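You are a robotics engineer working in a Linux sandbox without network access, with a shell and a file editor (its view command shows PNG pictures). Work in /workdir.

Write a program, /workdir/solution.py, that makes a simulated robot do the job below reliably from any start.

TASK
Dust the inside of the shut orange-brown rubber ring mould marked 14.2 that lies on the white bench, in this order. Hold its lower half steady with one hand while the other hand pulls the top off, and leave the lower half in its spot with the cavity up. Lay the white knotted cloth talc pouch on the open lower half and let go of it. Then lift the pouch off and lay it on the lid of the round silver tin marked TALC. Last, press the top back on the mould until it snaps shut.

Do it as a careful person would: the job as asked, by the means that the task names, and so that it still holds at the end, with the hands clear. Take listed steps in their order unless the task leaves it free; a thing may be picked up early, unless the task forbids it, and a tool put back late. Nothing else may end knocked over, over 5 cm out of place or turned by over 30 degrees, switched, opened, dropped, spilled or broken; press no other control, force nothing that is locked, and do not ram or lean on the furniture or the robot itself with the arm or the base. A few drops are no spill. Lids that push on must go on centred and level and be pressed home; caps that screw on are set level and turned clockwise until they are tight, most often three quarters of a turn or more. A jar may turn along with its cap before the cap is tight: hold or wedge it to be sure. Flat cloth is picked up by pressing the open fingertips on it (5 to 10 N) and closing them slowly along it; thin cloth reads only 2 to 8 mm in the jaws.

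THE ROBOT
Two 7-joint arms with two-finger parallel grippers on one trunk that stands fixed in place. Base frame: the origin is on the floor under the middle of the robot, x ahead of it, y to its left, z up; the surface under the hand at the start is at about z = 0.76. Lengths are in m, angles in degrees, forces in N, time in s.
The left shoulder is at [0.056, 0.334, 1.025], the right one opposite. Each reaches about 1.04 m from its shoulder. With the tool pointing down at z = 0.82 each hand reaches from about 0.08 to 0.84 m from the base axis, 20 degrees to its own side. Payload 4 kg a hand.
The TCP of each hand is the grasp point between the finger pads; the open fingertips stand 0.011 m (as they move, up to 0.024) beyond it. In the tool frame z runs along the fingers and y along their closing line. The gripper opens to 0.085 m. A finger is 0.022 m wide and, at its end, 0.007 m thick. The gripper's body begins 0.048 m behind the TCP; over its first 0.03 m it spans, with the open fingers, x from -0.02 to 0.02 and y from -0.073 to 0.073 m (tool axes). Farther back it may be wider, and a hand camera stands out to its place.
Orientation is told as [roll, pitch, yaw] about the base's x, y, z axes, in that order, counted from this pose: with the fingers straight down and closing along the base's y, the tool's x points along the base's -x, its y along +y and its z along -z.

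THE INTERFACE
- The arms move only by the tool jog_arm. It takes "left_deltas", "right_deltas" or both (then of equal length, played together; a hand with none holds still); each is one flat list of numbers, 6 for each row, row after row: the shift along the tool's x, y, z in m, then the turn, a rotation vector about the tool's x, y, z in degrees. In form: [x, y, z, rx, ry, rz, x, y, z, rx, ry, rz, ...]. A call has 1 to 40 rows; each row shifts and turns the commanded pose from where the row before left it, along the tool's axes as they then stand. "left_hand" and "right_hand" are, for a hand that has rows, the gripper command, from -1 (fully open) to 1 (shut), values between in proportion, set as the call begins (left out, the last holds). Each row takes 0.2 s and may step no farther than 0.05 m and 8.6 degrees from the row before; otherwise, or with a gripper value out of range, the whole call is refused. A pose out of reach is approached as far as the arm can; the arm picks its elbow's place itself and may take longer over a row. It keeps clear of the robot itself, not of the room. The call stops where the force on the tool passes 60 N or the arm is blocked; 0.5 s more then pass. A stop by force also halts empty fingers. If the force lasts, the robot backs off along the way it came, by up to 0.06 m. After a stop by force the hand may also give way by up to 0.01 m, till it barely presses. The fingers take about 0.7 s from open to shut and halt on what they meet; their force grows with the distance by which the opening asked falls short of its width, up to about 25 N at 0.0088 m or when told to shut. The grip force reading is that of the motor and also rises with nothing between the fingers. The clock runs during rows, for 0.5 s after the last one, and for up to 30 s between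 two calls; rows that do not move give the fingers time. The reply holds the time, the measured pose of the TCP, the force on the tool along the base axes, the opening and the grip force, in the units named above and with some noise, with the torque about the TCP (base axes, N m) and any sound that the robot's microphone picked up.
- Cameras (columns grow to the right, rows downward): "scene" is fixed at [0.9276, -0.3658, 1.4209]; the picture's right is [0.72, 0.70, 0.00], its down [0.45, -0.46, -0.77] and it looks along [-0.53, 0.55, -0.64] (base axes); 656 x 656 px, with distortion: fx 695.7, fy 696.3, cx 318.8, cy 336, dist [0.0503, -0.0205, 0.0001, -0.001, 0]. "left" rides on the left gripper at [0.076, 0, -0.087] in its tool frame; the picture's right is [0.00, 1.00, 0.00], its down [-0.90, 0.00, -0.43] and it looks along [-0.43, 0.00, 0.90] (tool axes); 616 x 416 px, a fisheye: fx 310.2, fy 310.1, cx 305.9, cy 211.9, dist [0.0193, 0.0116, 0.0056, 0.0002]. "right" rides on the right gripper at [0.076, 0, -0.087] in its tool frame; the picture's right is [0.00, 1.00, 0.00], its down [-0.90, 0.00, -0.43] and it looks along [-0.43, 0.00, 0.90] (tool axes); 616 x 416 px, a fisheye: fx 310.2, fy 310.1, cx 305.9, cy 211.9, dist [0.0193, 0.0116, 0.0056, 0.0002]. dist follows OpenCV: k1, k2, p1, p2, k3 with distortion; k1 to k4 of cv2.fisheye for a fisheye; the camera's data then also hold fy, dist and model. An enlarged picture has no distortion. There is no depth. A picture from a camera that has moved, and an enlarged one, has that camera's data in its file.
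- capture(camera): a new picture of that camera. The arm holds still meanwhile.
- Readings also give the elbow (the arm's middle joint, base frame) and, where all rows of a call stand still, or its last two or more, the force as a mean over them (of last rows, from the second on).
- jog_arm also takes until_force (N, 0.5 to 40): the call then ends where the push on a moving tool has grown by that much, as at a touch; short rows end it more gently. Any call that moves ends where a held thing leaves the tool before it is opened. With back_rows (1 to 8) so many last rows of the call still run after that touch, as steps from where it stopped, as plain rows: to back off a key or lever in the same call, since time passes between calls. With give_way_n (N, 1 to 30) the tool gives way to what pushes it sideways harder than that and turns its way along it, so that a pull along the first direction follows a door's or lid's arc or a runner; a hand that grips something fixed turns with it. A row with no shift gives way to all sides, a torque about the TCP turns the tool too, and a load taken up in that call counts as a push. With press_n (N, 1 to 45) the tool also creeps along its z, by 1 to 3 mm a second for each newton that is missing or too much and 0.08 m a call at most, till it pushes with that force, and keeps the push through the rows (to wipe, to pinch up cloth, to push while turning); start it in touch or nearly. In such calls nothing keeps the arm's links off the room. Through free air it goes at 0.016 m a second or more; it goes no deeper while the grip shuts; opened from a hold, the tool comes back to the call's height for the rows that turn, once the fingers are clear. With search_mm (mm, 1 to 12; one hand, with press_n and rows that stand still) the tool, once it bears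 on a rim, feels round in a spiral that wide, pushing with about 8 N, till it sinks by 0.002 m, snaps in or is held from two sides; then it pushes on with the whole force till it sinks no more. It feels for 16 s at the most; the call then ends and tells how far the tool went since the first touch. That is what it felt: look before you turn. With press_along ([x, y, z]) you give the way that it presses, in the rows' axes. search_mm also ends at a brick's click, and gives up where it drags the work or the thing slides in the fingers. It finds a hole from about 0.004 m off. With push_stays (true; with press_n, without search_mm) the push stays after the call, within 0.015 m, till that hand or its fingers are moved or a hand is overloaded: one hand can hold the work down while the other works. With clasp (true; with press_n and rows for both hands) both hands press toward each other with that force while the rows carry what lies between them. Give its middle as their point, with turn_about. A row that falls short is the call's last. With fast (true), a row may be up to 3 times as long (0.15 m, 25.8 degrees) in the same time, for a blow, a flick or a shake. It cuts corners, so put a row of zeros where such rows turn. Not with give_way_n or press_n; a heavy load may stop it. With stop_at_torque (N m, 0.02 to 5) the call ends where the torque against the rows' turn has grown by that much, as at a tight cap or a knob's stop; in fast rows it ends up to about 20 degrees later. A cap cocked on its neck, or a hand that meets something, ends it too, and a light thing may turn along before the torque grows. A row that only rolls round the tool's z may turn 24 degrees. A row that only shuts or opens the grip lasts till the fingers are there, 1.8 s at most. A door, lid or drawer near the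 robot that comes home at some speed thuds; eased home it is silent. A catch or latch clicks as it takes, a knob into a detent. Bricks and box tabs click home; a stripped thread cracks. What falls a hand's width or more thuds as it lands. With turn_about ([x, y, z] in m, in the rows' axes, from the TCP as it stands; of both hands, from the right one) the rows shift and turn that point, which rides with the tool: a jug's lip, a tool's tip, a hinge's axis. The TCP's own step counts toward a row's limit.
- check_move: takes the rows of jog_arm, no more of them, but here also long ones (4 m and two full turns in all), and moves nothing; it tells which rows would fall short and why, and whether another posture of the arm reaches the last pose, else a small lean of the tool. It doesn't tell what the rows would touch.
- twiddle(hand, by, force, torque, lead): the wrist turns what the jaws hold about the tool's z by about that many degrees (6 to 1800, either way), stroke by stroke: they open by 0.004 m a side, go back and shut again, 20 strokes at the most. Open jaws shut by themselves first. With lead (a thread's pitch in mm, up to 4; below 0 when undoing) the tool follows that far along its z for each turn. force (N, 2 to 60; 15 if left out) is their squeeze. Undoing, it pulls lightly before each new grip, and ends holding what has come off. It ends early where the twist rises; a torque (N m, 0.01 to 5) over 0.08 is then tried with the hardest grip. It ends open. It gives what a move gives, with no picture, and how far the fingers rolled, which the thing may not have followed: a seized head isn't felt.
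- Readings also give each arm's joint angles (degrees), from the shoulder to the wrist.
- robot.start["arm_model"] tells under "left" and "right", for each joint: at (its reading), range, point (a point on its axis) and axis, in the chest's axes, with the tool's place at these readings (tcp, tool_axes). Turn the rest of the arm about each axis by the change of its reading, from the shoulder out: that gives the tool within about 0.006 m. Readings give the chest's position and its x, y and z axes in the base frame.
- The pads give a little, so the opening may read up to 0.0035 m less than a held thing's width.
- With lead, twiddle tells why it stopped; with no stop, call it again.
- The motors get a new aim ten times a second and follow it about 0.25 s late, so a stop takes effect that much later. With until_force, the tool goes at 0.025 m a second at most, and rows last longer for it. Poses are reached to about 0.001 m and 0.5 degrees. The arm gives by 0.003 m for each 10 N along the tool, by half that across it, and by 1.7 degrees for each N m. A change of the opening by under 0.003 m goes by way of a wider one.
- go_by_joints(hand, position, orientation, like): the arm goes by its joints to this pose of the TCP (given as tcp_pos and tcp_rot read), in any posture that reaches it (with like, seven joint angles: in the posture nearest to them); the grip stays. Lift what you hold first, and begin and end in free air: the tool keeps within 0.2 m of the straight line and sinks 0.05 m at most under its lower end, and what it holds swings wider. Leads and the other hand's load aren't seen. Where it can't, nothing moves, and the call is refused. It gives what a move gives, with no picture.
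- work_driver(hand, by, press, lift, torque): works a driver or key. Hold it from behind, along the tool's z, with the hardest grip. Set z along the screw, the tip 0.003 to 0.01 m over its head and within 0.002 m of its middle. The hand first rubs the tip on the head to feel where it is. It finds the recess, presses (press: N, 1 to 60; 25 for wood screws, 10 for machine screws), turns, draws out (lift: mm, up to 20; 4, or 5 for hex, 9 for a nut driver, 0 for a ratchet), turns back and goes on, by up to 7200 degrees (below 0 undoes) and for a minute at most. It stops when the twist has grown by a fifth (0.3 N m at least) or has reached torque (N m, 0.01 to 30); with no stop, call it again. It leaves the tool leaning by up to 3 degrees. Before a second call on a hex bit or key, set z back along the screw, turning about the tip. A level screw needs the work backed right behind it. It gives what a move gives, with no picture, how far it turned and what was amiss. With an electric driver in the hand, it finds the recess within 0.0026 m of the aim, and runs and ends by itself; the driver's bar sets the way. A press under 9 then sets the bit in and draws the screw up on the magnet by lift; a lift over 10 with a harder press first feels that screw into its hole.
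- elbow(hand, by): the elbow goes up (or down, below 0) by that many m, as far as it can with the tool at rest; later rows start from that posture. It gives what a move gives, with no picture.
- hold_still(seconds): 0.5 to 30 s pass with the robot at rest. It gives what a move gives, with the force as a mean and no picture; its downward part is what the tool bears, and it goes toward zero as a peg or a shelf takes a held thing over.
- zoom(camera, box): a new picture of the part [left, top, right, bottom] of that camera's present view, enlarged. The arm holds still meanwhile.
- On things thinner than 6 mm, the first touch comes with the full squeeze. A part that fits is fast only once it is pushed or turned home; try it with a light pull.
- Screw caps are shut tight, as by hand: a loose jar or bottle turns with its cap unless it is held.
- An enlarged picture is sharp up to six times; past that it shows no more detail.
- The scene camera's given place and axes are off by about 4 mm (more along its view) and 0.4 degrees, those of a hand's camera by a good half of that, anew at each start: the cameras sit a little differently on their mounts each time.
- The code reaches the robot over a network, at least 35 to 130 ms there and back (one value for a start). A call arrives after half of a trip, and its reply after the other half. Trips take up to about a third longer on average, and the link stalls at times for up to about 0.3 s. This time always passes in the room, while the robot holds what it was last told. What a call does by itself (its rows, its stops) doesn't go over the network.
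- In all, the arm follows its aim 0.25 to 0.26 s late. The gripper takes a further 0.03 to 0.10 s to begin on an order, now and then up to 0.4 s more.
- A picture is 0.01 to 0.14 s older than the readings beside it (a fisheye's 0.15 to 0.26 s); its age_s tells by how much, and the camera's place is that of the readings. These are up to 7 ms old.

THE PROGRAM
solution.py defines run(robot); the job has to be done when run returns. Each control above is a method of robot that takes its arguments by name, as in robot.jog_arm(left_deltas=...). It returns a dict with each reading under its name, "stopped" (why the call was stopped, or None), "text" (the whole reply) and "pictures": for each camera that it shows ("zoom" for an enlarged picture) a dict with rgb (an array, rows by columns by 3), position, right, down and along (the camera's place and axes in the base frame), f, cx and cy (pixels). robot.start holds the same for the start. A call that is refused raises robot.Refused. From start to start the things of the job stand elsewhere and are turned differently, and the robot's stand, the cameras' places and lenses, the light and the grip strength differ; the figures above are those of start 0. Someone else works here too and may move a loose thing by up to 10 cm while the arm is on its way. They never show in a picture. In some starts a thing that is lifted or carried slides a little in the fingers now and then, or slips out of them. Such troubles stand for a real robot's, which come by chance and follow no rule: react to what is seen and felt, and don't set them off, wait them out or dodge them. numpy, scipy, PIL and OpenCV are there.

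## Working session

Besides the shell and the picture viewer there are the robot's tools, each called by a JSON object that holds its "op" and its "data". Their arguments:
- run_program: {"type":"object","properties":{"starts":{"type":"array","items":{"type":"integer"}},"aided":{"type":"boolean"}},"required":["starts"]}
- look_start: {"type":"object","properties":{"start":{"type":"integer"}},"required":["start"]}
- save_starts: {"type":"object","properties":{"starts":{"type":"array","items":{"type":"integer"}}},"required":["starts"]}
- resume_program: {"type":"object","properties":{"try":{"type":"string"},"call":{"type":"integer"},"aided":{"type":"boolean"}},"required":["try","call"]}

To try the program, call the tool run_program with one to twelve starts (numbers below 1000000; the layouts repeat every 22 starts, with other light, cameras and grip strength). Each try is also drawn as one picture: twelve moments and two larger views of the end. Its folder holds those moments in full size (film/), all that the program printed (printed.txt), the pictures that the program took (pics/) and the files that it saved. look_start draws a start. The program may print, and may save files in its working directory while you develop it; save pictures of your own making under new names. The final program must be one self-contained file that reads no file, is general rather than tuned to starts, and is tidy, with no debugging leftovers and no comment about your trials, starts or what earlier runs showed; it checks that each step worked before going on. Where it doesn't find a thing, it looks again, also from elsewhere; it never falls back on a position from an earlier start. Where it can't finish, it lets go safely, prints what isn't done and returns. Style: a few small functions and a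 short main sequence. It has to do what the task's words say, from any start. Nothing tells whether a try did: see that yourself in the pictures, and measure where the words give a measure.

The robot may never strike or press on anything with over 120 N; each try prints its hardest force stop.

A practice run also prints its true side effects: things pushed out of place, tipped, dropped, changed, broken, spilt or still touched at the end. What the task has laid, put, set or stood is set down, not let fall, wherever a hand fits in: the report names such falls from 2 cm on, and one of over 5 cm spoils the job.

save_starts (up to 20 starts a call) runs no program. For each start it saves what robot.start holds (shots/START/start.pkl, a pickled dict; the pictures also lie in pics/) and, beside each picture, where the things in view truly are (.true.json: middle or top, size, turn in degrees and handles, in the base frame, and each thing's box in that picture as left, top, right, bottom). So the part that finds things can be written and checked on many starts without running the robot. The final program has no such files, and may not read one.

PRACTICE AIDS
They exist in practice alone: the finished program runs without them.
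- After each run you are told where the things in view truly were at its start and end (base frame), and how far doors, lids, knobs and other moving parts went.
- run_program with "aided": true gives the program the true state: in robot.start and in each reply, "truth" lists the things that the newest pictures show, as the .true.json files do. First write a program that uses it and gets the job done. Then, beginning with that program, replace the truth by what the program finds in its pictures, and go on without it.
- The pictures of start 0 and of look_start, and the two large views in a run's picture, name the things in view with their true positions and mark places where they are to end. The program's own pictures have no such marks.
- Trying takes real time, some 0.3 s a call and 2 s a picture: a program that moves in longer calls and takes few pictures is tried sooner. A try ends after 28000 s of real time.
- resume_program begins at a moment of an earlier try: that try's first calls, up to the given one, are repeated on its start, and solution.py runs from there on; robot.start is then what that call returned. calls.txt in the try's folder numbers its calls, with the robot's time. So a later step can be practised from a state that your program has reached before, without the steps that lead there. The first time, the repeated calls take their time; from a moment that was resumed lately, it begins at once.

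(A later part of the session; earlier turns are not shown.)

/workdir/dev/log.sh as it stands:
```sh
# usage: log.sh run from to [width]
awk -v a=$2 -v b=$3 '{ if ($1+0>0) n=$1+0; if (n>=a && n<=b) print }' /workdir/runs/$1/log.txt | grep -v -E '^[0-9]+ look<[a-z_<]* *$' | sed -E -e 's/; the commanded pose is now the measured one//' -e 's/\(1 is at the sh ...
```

{"op": "run_program", "data": {"starts": [2,3,4,9,14,7], "aided": true}}

```text
start 2: the program ran to its end; ended at 238 s after 171 calls; force stops 0; side effects: talc tin was pushed out of place; picture: runs/014_start2/film.png
truly, at the start (base frame, m): ring mould middle [0.52, -0.05, 0.77], turned -90.0 degrees; talc pouch middle [0.566, 0.254, 0.778]; talc tin lid middle [0.745, 0.15, 0.778], turned -90.0 degrees; power switch middle [0.695, 0.422, 0.964], turned to 90.0 degrees (shut 0.0, open 90.0); emergency stop middle [0.705, 0.413, 1.057], slid to 0.0 (shut 0.0, open 0.007); mould top middle [0.52, -0.05, 0.786], turned -90.0 degrees; heat key middle [0.747, 0.46, 0.989], slid to -0.0 (shut 0.0, open 0.002); zero key middle [0.743, 0.463, 0.963], slid to -0.0 (shut 0.0, open 0.002); fan key middle [0.767, 0.482, 0.989], slid to -0.0 (shut 0.0, open 0.002); talc tin middle [0.745, 0.15, 0.771], turned -90.0 degrees; time minus key middle [0.762, 0.485, 0.963], slid to -0.0 (shut 0.0, open 0.002); back key middle [0.786, 0.503, 0.989], slid to -0.0 (shut 0.0, open 0.002); time plus key middle [0.782, 0.507, 0.963], slid to -0.0 (shut 0.0, open 0.002); third program key middle [0.778, 0.511, 0.936], slid to -0.0 (shut 0.0, open 0.002); wax ring middle [0.746, 0.031, 0.767], turned -82.0 degrees; stop key middle [0.806, 0.525, 0.989], slid to -0.0 (shut 0.0, open 0.002)
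truly, at the end (base frame, m): ring mould middle [0.522, -0.051, 0.77], turned -90.0 degrees; talc pouch middle [0.753, 0.151, 0.79]; talc tin lid middle [0.802, 0.238, 0.778], turned -47.0 degrees; mould top middle [0.522, -0.16, 0.769], turned -90.0 degrees; rubber stamp middle [0.74, -0.39, 0.796], turned -84.0 degrees; ink pad middle [0.77, -0.53, 0.768], turned -90.0 degrees; bench scale tare button middle [0.734, -0.275, 0.779], slid to -0.0 (shut 0.0, open 0.002); wax ring middle [0.775, -0.004, 0.767], turned -121.0 degrees; steel ring tray middle [0.781, -0.016, 0.768], turned -106.0 degrees; wax ring middle [0.79, 0.034, 0.767], turned -99.0 degrees; bench scale middle [0.82, -0.22, 0.769], turned -90.0 degrees
truly, parts that move: power switch turns from 0 (shut) to 90 (open) degrees: 90 at the start, 90 to 90 on the way, 90 at the end; emergency stop slides from 0 (shut) to 7 (open) mm: 0 at the start, 0 to 0 on the way, 0 at the end; heat key slides from 0 (shut) to 2 (open) mm: -0 at the start, -0 to -0 on the way, -0 at the end; zero key slides from 0 (shut) to 2 (open) mm: -0 at the start, -0 to -0 on the way, -0 at the end; fan key slides from 0 (shut) to 2 (open) mm: -0 at the start, -0 to -0 on the way, -0 at the end; time minus key slides from 0 (shut) to 2 (open) mm: -0 at the start, -0 to -0 on the way, -0 at the end; back key slides from 0 (shut) to 2 (open) mm: -0 at the start, -0 to -0 on the way, -0 at the end; time plus key slides from 0 (shut) to 2 (open) mm: -0 at the start, -0 to -0 on the way, -0 at the end
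put_pouch_on_tin: the pouch does not lie squarely on it
put_pouch_on_tin: the tin was not found
put_pouch_on_tin: the tin was not found
put_pouch_on_tin: the tin was not found
put_pouch_on_tin: the tin was not found
put_pouch_on_tin: the tin was not found
Not done: lay the pouch on the tin; press the top back on

start 3: the program ran to its end; ended at 182 s after 131 calls; force stops 0; side effects: none; picture: runs/014_start3/film.png
truly, at the start (base frame, m): ring mould middle [0.52, -0.05, 0.77], turned -90.0 degrees; talc pouch middle [0.511, 0.217, 0.778]; talc tin lid middle [0.745, 0.15, 0.778], turned -90.0 degrees; power switch middle [0.695, 0.422, 0.964], turned to 90.0 degrees (shut 0.0, open 90.0); emergency stop middle [0.705, 0.413, 1.057], slid to 0.0 (shut 0.0, open 0.007); mould top middle [0.52, -0.05, 0.786], turned -90.0 degrees; heat key middle [0.747, 0.46, 0.989], slid to -0.0 (shut 0.0, open 0.002); zero key middle [0.743, 0.463, 0.963], slid to -0.0 (shut 0.0, open 0.002); talc tin middle [0.745, 0.15, 0.771], turned -90.0 degrees; wax ring middle [0.746, 0.031, 0.767], turned -82.0 degrees; wax ring middle [0.741, -0.01, 0.767], turned -104.0 degrees; bench scale tare button middle [0.734, -0.275, 0.779], slid to -0.0 (shut 0.0, open 0.002); steel ring tray middle [0.75, -0.02, 0.768], turned -88.0 degrees
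truly, at the end (base frame, m): ring mould middle [0.519, -0.05, 0.77], turned -90.0 degrees; talc pouch middle [0.519, -0.05, 0.794]; talc tin lid middle [0.745, 0.15, 0.778], turned -90.0 degrees; mould top middle [0.52, -0.16, 0.769], turned -90.0 degrees; rubber stamp middle [0.74, -0.39, 0.796], turned -84.0 degrees; wax ring middle [0.741, -0.01, 0.767], turned -104.0 degrees; ink pad middle [0.77, -0.53, 0.768], turned -90.0 degrees; wax ring middle [0.746, 0.031, 0.767], turned -82.0 degrees; steel ring tray middle [0.75, -0.02, 0.768], turned -88.0 degrees; bench scale tare button middle [0.734, -0.275, 0.779], slid to -0.0 (shut 0.0, open 0.002); talc tin middle [0.745, 0.15, 0.771], turned -90.0 degrees
truly, parts that move: power switch turns from 0 (shut) to 90 (open) degrees: 90 at the start, 90 to 90 on the way, 90 at the end; emergency stop slides from 0 (shut) to 7 (open) mm: 0 at the start, 0 to 0 on the way, 0 at the end; heat key slides from 0 (shut) to 2 (open) mm: -0 at the start, -0 to -0 on the way, -0 at the end; zero key slides from 0 (shut) to 2 (open) mm: -0 at the start, -0 to -0 on the way, -0 at the end; bench scale tare button slides from 0 (shut) to 2 (open) mm: -0 at the start, -0 to -0 on the way, -0 at the end; top unit drawer slides from 0 (shut) to 370 (open) mm: -0 at the start, -0 to -0 on the way, -0 at the end; third program key slides from 0 (shut) to 2 (open) mm: -0 at the start, -0 to -0 on the way, -0 at the end
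put_pouch_on_tin: the left hand fell short of its aim
put_pouch_on_tin: the left hand fell short of its aim
put_pouch_on_tin: the left hand fell short of its aim
put_pouch_on_tin: the left hand fell short of its aim
put_pouch_on_tin: the left hand fell short of its aim
put_pouch_on_tin: the left hand fell short of its aim
Not done: lay the pouch on the tin; press the top back on

start 4: the program ran to its end; ended at 214 s after 144 calls; force stops 0; side effects: talc tin was pushed out of place; picture: runs/014_start4/film.png
truly, at the start (base frame, m): ring mould middle [0.47, -0.1, 0.77], turned -90.0 degrees; talc pouch middle [0.449, 0.021, 0.778]; talc tin lid middle [0.695, 0.1, 0.778], turned -90.0 degrees; emergency stop middle [0.655, 0.363, 1.057], slid to 0.0 (shut 0.0, open 0.007); power switch middle [0.645, 0.372, 0.964], turned to 90.0 degrees (shut 0.0, open 90.0); mould top middle [0.47, -0.1, 0.786], turned -90.0 degrees; bench scale tare button middle [0.684, -0.325, 0.779], slid to -0.0 (shut 0.0, open 0.002); rubber stamp middle [0.69, -0.44, 0.796], turned -84.0 degrees; bench scale middle [0.77, -0.27, 0.769], turned -90.0 degrees; wax ring middle [0.691, -0.06, 0.767], turned -104.0 degrees; steel ring tray middle [0.7, -0.07, 0.768], turned -88.0 degrees; back key middle [0.736, 0.453, 0.989], slid to -0.0 (shut 0.0, open 0.002); talc tin middle [0.695, 0.1, 0.771], turned -90.0 degrees; wax ring middle [0.696, -0.019, 0.767], turned -82.0 degrees; stop key middle [0.756, 0.475, 0.989], slid to -0.0 (shut 0.0, open 0.002)
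truly, at the end (base frame, m): ring mould middle [0.469, -0.1, 0.77], turned -90.0 degrees; talc pouch middle [0.743, 0.2, 0.801]; talc tin lid middle [0.749, 0.205, 0.778], turned -31.0 degrees; mould top middle [0.469, -0.1, 0.786], turned -90.0 degrees; wax ring middle [0.691, -0.06, 0.767], turned -104.0 degrees; steel ring tray middle [0.7, -0.07, 0.768], turned -88.0 degrees; wax ring middle [0.696, -0.019, 0.767], turned -82.0 degrees; bench scale tare button middle [0.684, -0.325, 0.779], slid to -0.0 (shut 0.0, open 0.002); bench scale middle [0.77, -0.27, 0.769], turned -90.0 degrees; rubber stamp middle [0.69, -0.44, 0.796], turned -84.0 degrees; wax offcut middle [0.802, -0.003, 0.764], turned -50.0 degrees; talc tin middle [0.749, 0.205, 0.771], turned -31.0 degrees; ring size mandrel middle [0.87, -0.08, 0.837], turned -90.0 degrees
truly, parts that move: emergency stop slides from 0 (shut) to 7 (open) mm: 0 at the start, 0 to 0 on the way, 0 at the end; power switch turns from 0 (shut) to 90 (open) degrees: 90 at the start, 90 to 90 on the way, 90 at the end; bench scale tare button slides from 0 (shut) to 2 (open) mm: -0 at the start, -0 to -0 on the way, -0 at the end; back key slides from 0 (shut) to 2 (open) mm: -0 at the start, -0 to -0 on the way, -0 at the end; stop key slides from 0 (shut) to 2 (open) mm: -0 at the start, -0 to -0 on the way, -0 at the end; top unit drawer slides from 0 (shut) to 370 (open) mm: -0 at the start, -0 to -0 on the way, -0 at the end; second unit drawer slides from 0 (shut) to 370 (open) mm: 0 at the start, 0 to 0 on the way, 0 at the end; third program key slides from 0 (shut) to 2 (open) mm: -0 at the start, -0 to -0 on the way, -0 at the end
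put_pouch_on_tin: the pouch does not lie squarely on it
Done.

start 9: the program ran to its end; ended at 198 s after 133 calls; force stops 0; side effects: talc tin was pushed out of place; picture: runs/014_start9/film.png
truly, at the start (base frame, m): ring mould middle [0.57, -0.1, 0.77], turned -90.0 degrees; talc pouch middle [0.667, 0.291, 0.778]; talc tin lid middle [0.795, 0.1, 0.778], turned -90.0 degrees; mould top middle [0.57, -0.1, 0.786], turned -90.0 degrees; power switch middle [0.745, 0.372, 0.964], turned to 90.0 degrees (shut 0.0, open 90.0); heat key middle [0.797, 0.41, 0.989], slid to -0.0 (shut 0.0, open 0.002); fan key middle [0.817, 0.432, 0.989], slid to -0.0 (shut 0.0, open 0.002); time minus key middle [0.812, 0.435, 0.963], slid to -0.0 (shut 0.0, open 0.002); bench scale tare button middle [0.784, -0.325, 0.779], slid to -0.0 (shut 0.0, open 0.002); talc tin middle [0.795, 0.1, 0.771], turned -90.0 degrees; back key middle [0.836, 0.453, 0.989], slid to -0.0 (shut 0.0, open 0.002); time plus key middle [0.832, 0.457, 0.963], slid to -0.0 (shut 0.0, open 0.002); wax ring middle [0.791, -0.06, 0.767], turned -104.0 degrees; third program key middle [0.828, 0.461, 0.936], slid to -0.0 (shut 0.0, open 0.002); steel ring tray middle [0.8, -0.07, 0.768], turned -88.0 degrees; wax ring middle [0.796, -0.019, 0.767], turned -82.0 degrees
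truly, at the end (base frame, m): ring mould middle [0.569, -0.099, 0.77], turned -90.0 degrees; talc pouch middle [0.8, 0.094, 0.781]; talc tin lid middle [0.853, 0.198, 0.778], turned -53.0 degrees; mould top middle [0.569, -0.099, 0.786], turned -90.0 degrees; wax ring middle [0.825, -0.057, 0.767], turned -121.0 degrees; bench scale tare button middle [0.784, -0.325, 0.779], slid to -0.0 (shut 0.0, open 0.002); steel ring tray middle [0.83, -0.069, 0.768], turned -106.0 degrees; wax ring middle [0.84, -0.019, 0.767], turned -99.0 degrees; bench scale middle [0.87, -0.27, 0.769], turned -90.0 degrees; rubber stamp middle [0.79, -0.44, 0.796], turned -84.0 degrees; wax offcut middle [0.903, -0.002, 0.764], turned -51.0 degrees; talc tin middle [0.853, 0.198, 0.771], turned -53.0 degrees; ring size mandrel middle [0.97, -0.08, 0.837], turned -90.0 degrees
truly, parts that move: power switch turns from 0 (shut) to 90 (open) degrees: 90 at the start, 90 to 90 on the way, 90 at the end; heat key slides from 0 (shut) to 2 (open) mm: -0 at the start, -0 to -0 on the way, -0 at the end; fan key slides from 0 (shut) to 2 (open) mm: -0 at the start, -0 to -0 on the way, -0 at the end; time minus key slides from 0 (shut) to 2 (open) mm: -0 at the start, -0 to -0 on the way, -0 at the end; bench scale tare button slides from 0 (shut) to 2 (open) mm: -0 at the start, -0 to -0 on the way, -0 at the end; back key slides from 0 (shut) to 2 (open) mm: -0 at the start, -0 to -0 on the way, -0 at the end; time plus key slides from 0 (shut) to 2 (open) mm: -0 at the start, -0 to -0 on the way, -0 at the end; third program key slides from 0 (shut) to 2 (open) mm: -0 at the start, -0 to -0 on the way, -0 at the end
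Done.

start 14: the program ran to its end; ended at 194 s after 123 calls; force stops 0; side effects: none; picture: runs/014_start14/film.png
truly, at the start (base frame, m): ring mould middle [0.57, -0.15, 0.77], turned -90.0 degrees; talc pouch middle [0.623, 0.269, 0.778]; talc tin lid middle [0.795, 0.05, 0.778], turned -90.0 degrees; mould top middle [0.57, -0.15, 0.786], turned -90.0 degrees; power switch middle [0.745, 0.322, 0.964], turned to 90.0 degrees (shut 0.0, open 90.0); wax ring middle [0.791, -0.11, 0.767], turned -104.0 degrees; bench scale tare button middle [0.784, -0.375, 0.779], slid to -0.0 (shut 0.0, open 0.002); steel ring tray middle [0.8, -0.12, 0.768], turned -88.0 degrees; wax ring middle [0.796, -0.069, 0.767], turned -82.0 degrees; talc tin middle [0.795, 0.05, 0.771], turned -90.0 degrees; rubber stamp middle [0.79, -0.49, 0.796], turned -84.0 degrees; bench scale middle [0.87, -0.32, 0.769], turned -90.0 degrees
truly, at the end (base frame, m): ring mould middle [0.57, -0.15, 0.77], turned -90.0 degrees; talc pouch middle [0.805, 0.054, 0.8]; talc tin lid middle [0.822, 0.078, 0.778], turned -63.0 degrees; mould top middle [0.57, -0.15, 0.786], turned -90.0 degrees; bench scale tare button middle [0.784, -0.375, 0.779], slid to -0.0 (shut 0.0, open 0.002); power switch middle [0.745, 0.322, 0.964], turned to 90.0 degrees (shut 0.0, open 90.0); wax ring middle [0.832, -0.105, 0.767], turned -124.0 degrees; steel ring tray middle [0.837, -0.118, 0.768], turned -109.0 degrees; wax ring middle [0.848, -0.068, 0.767], turned -101.0 degrees; bench scale middle [0.87, -0.32, 0.769], turned -90.0 degrees; rubber stamp middle [0.79, -0.49, 0.796], turned -84.0 degrees; talc tin middle [0.822, 0.078, 0.771], turned -63.0 degrees; wax offcut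 middle [0.912, -0.052, 0.764], turned -49.0 degrees; top unit drawer middle [0.727, -0.47, 0.612], slid to -0.0 (shut 0.0, open 0.37); ring size mandrel middle [0.97, -0.13, 0.837], turned -90.0 degrees
truly, parts that move: power switch turns from 0 (shut) to 90 (open) degrees: 90 at the start, 90 to 90 on the way, 90 at the end; bench scale tare button slides from 0 (shut) to 2 (open) mm: -0 at the start, -0 to -0 on the way, -0 at the end; top unit drawer slides from 0 (shut) to 370 (open) mm: -0 at the start, -0 to -0 on the way, -0 at the end; second unit drawer slides from 0 (shut) to 370 (open) mm: 0 at the start, 0 to 0 on the way, 0 at the end; zero key slides from 0 (shut) to 2 (open) mm: -0 at the start, -0 to -0 on the way, -0 at the end; third program key slides from 0 (shut) to 2 (open) mm: -0 at the start, -0 to -0 on the way, -0 at the end; second program key slides from 0 (shut) to 2 (open) mm: -0 at the start, -0 to -0 on the way, -0 at the end; first program key slides from 0 (shut) to 2 (open) mm: -0 at the start, -0 to -0 on the way, -0 at the end
Done.

start 7: the program ran to its end; ended at 228 s after 150 calls; force stops 0; side effects: talc tin was pushed out of place; picture: runs/014_start7/film.png
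truly, at the start (base frame, m): ring mould middle [0.57, -0.1, 0.77], turned -90.0 degrees; talc pouch middle [0.579, 0.258, 0.778]; talc tin lid middle [0.795, 0.1, 0.778], turned -90.0 degrees; mould top middle [0.57, -0.1, 0.786], turned -90.0 degrees; bench scale tare button middle [0.784, -0.325, 0.779], slid to -0.0 (shut 0.0, open 0.002); wax ring middle [0.791, -0.06, 0.767], turned -104.0 degrees; steel ring tray middle [0.8, -0.07, 0.768], turned -88.0 degrees; wax ring middle [0.796, -0.019, 0.767], turned -82.0 degrees; bench scale middle [0.87, -0.27, 0.769], turned -90.0 degrees; rubber stamp middle [0.79, -0.44, 0.796], turned -84.0 degrees
truly, at the end (base frame, m): ring mould middle [0.57, -0.1, 0.77], turned -90.0 degrees; talc pouch middle [0.853, 0.206, 0.801]; talc tin lid middle [0.844, 0.21, 0.778], turned -45.0 degrees; mould top middle [0.57, -0.1, 0.786], turned -90.0 degrees; talc tin middle [0.844, 0.21, 0.771], turned -45.0 degrees; wax offcut middle [0.931, 0.129, 0.767], turned -80.0 degrees; wax ring middle [0.838, -0.012, 0.767], turned -99.0 degrees; scrap wax tub middle [0.95, 0.11, 0.787], turned -95.0 degrees; wax offcut middle [0.952, 0.089, 0.767], turned -120.0 degrees; wax offcut middle [0.973, 0.133, 0.767], turned 80.0 degrees; wax ring middle [0.823, -0.05, 0.767], turned -122.0 degrees; wax offcut middle [0.907, -0.001, 0.764], turned -58.0 degrees; bench scale tare button middle [0.784, -0.325, 0.779], slid to -0.0 (shut 0.0, open 0.002); steel ring tray middle [0.829, -0.062, 0.768], turned -107.0 degrees; bench scale middle [0.87, -0.27, 0.769], turned -90.0 degrees; ring size mandrel middle [0.97, -0.08, 0.837], turned -90.0 degrees
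truly, parts that move: bench scale tare button slides from 0 (shut) to 2 (open) mm: -0 at the start, -0 to -0 on the way, -0 at the end; top unit drawer slides from 0 (shut) to 370 (open) mm: -0 at the start, -0 to -0 on the way, -0 at the end; second unit drawer slides from 0 (shut) to 370 (open) mm: 0 at the start, 0 to 0 on the way, 0 at the end; back key slides from 0 (shut) to 2 (open) mm: -0 at the start, -0 to -0 on the way, -0 at the end; power switch turns from 0 (shut) to 90 (open) degrees: 90 at the start, 90 to 90 on the way, 90 at the end; third program key slides from 0 (shut) to 2 (open) mm: -0 at the start, -0 to -0 on the way, -0 at the end
put_pouch_on_tin: the pouch does not lie squarely on it
Done.
```

```bash
cd /workdir; for r in 014_start2 014_start9 014_start7; do echo == $r; grep -n "tin=" runs/$r/log.txt | cut -c1-260; done; bash dev/log.sh 014_start9 60 100 230
```

```text
== 014_start2
104:90 move<carry_pouch<lay_pouch_on t145.0 L [0.7449, 0.1472, 0.8314] [0.6, 32.1, -138.0] F[1.0, 0.6, -0.7] w0.0149 g28.6   pouch=[0.754, 0.155, 0.81, 0, 0] tin=[0.802, 0.237, 0.778, -48.0, 0]
== 014_start9
118:102 move<carry_pouch<lay_pouch_on t154.9 L [0.796, 0.1033, 0.8314] [0.0, 34.8, -138.3] F[0.3, -0.3, -0.2] w0.0092 g30.2   pouch=[0.797, 0.098, 0.803, 0, 0] tin=[0.852, 0.195, 0.778, -55.0, 0]
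119:103 shift<touch_down<carry_pouch t159.1 L [0.796, 0.1024, 0.8011] [0.0, 34.8, -138.3] F[0.1, -0.7, 1.5] w0.0092 g30.3 ['TOUCH']  pouch=[0.796, 0.097, 0.782, 0, 0] tin=[0.853, 0.198, 0.778, -53.0, 0]
== 014_start7
107:94 move<carry_pouch<lay_pouch_on t150.4 L [0.7952, 0.0992, 0.8302] [0.1, 34.8, -138.9] F[-0.4, -0.2, -1.9] w0.0106 g34.7   pouch=[0.802, 0.096, 0.799, 0, 0] tin=[0.843, 0.207, 0.778, -47.0, 0]
108:95 shift<touch_down<carry_pouch t154.3 L [0.7956, 0.098, 0.8043] [0.1, 34.9, -139.0] F[0.0, -0.1, 1.6] w0.0106 g35.1 ['TOUCH']  pouch=[0.803, 0.096, 0.78, 0, 0] tin=[0.844, 0.209, 0.778, -45.0, 0]
60 move<locate_pouch t91.9 L [0.4894, 0.2257, 0.9209] [0.0, 29.8, -179.8] F[0.3, 0.1, 0.5] w0.0853 g0.0  
62 move<locate_pouch t93.1 L [0.4864, 0.1747, 0.9201] [-0.1, 29.7, -179.8] F[-1.1, 0.2, -0.4] w0.0853 g0.0  
   > find_pouch (0.6559 0.2909 yaw 161.5 h 0.0425 t 0.0)
64 move<locate_pouch t96.8 L [0.5941, 0.2937, 0.9204] [-0.3, 30.1, 179.7] F[-0.1, 0.2, 0.9] w0.0853 g0.1  
66 move<locate_pouch t98.1 L [0.5523, 0.3146, 0.922] [0.2, 30.2, 179.9] F[0.4, 0.1, 0.1] w0.0853 g0.1  
68 move<locate_pouch t99.3 L [0.5539, 0.2638, 0.9198] [-0.2, 30.2, -179.9] F[0.2, -0.4, -0.4] w0.0853 g0.1  
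   > find_pouch (0.6695 0.2930 yaw 163.0 h 0.0425 t 0.0)
70 move<carry_pouch t102.9 L [0.6401, 0.3032, 0.8467] [0.1, 41.6, 162.9] F[-0.2, 0.5, 0.0] w0.0853 g0.1  
71 shift<creep t106.9 L [0.6691, 0.2921, 0.7921] [0.1, 41.7, 162.8] F[0.2, 0.1, -0.2] w0.0853 g0.0  
72 grip<carry_pouch t109.0 L [0.6698, 0.2916, 0.7944] [0.5, 42.1, 163.1] F[-1.3, -0.5, 3.6] w0.0115 g33.9   pouch=[0.67, 0.293, 0.779, 0, 0]
73 move<carry_pouch t110.4 L [0.6687, 0.2932, 0.8269] [-0.2, 41.7, 162.9] F[1.0, 0.2, -1.2] w0.0115 g33.3   pouch=[0.67, 0.296, 0.808, 0, 0]
74 move<carry_pouch t115.3 L [0.5687, -0.0997, 0.8291] [0.0, 42.2, -179.8] F[-0.4, -0.4, -0.6] w0.0115 g32.8   pouch=[0.57, -0.096, 0.809, 0, 0]
75 shift<touch_down t118.0 L [0.5694, -0.0998, 0.815] [0.0, 42.2, -179.8] F[1.2, -0.1, 1.8] w0.0115 g32.7 ['TOUCH']  pouch=[0.57, -0.096, 0.796, 0, 0]
76 grip<carry_pouch t119.3 L [0.5689, -0.0996, 0.8146] [0.0, 41.7, -179.9] F[-0.4, 0.3, 1.3] w0.0854 g0.0   pouch=[0.569, -0.095, 0.794, 0, 0]
77 move<rise t120.7 L [0.5707, -0.1003, 0.8905] [0.1, 42.3, -179.9] F[0.1, 0.2, -0.8] w0.0854 g0.1  
78 move<locate_pouch t122.0 L [0.506, -0.0988, 0.9206] [-0.1, 30.1, -179.7] F[-0.2, 0.4, 0.4] w0.0854 g0.0  
80 move<locate_pouch t123.3 L [0.4671, -0.075, 0.9195] [-0.2, 30.1, 179.8] F[0.1, 0.6, 0.2] w0.0854 g0.0  
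82 move<locate_pouch t124.5 L [0.4663, -0.1247, 0.9201] [-0.1, 29.5, 179.8] F[0.7, -0.7, -0.2] w0.0854 g0.0  
   > find_pouch (0.5686 -0.0896 yaw 179.7 h 0.0575 t 0.0)
84 move<locate_tin t129.1 L [0.4968, 0.0306, 0.9198] [0.5, 35.2, -179.6] F[0.1, 0.1, 0.7] w0.0854 g0.0  
   > find_tin None
86 move<locate_tin t131.0 L [0.497, 0.1991, 0.9202] [-0.1, 35.2, 179.9] F[0.5, -0.1, 1.5] w0.0854 g0.0  
   > find_tin None
88 move<locate_tin t133.3 L [0.6196, 0.0622, 0.9185] [-0.3, 34.7, 179.9] F[0.2, -0.1, -0.3] w0.0854 g0.0  
   > find_tin (0.7965 0.1023 yaw 0.0 h 0.0230 t 0.0)
90 move<locate_tin t134.9 L [0.703, 0.1022, 0.9207] [0.1, 35.2, 179.7] F[0.1, 0.3, -0.5] w0.0854 g0.1  
   > find_tin (0.7965 0.1023 yaw 0.0 h 0.0230 t 0.0)
92 move<locate_pouch t137.4 L [0.5077, -0.0931, 0.9195] [0.2, 30.1, -179.8] F[-0.3, -0.1, -0.5] w0.0854 g0.1  
94 move<locate_pouch t138.7 L [0.4657, -0.0632, 0.9208] [-0.2, 30.0, 179.9] F[0.7, -0.4, -0.3] w0.0854 g0.0  
96 move<locate_pouch t139.9 L [0.4667, -0.1141, 0.9203] [0.1, 30.0, -179.8] F[-0.1, -1.3, -0.2] w0.0854 g0.0  
   > find_pouch (0.5728 -0.0910 yaw 178.2 h 0.0550 t 0.0)
98 move<carry_pouch t143.6 L [0.5412, -0.0901, 0.8726] [0.1, 34.5, 178.4] F[-0.3, 0.2, -0.2] w0.0854 g0.1  
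99 shift<creep t147.6 L [0.5722, -0.0912, 0.8139] [0.1, 34.5, 178.4] F[-0.1, 0.7, 0.4] w0.0854 g0.0  
100 grip<carry_pouch t150.2 L [0.5718, -0.0921, 0.8159] [0.1, 34.8, 178.2] F[0.9, 0.0, 3.4] w0.0096 g30.7   pouch=[0.57, -0.093, 0.793, 0, 0]
```

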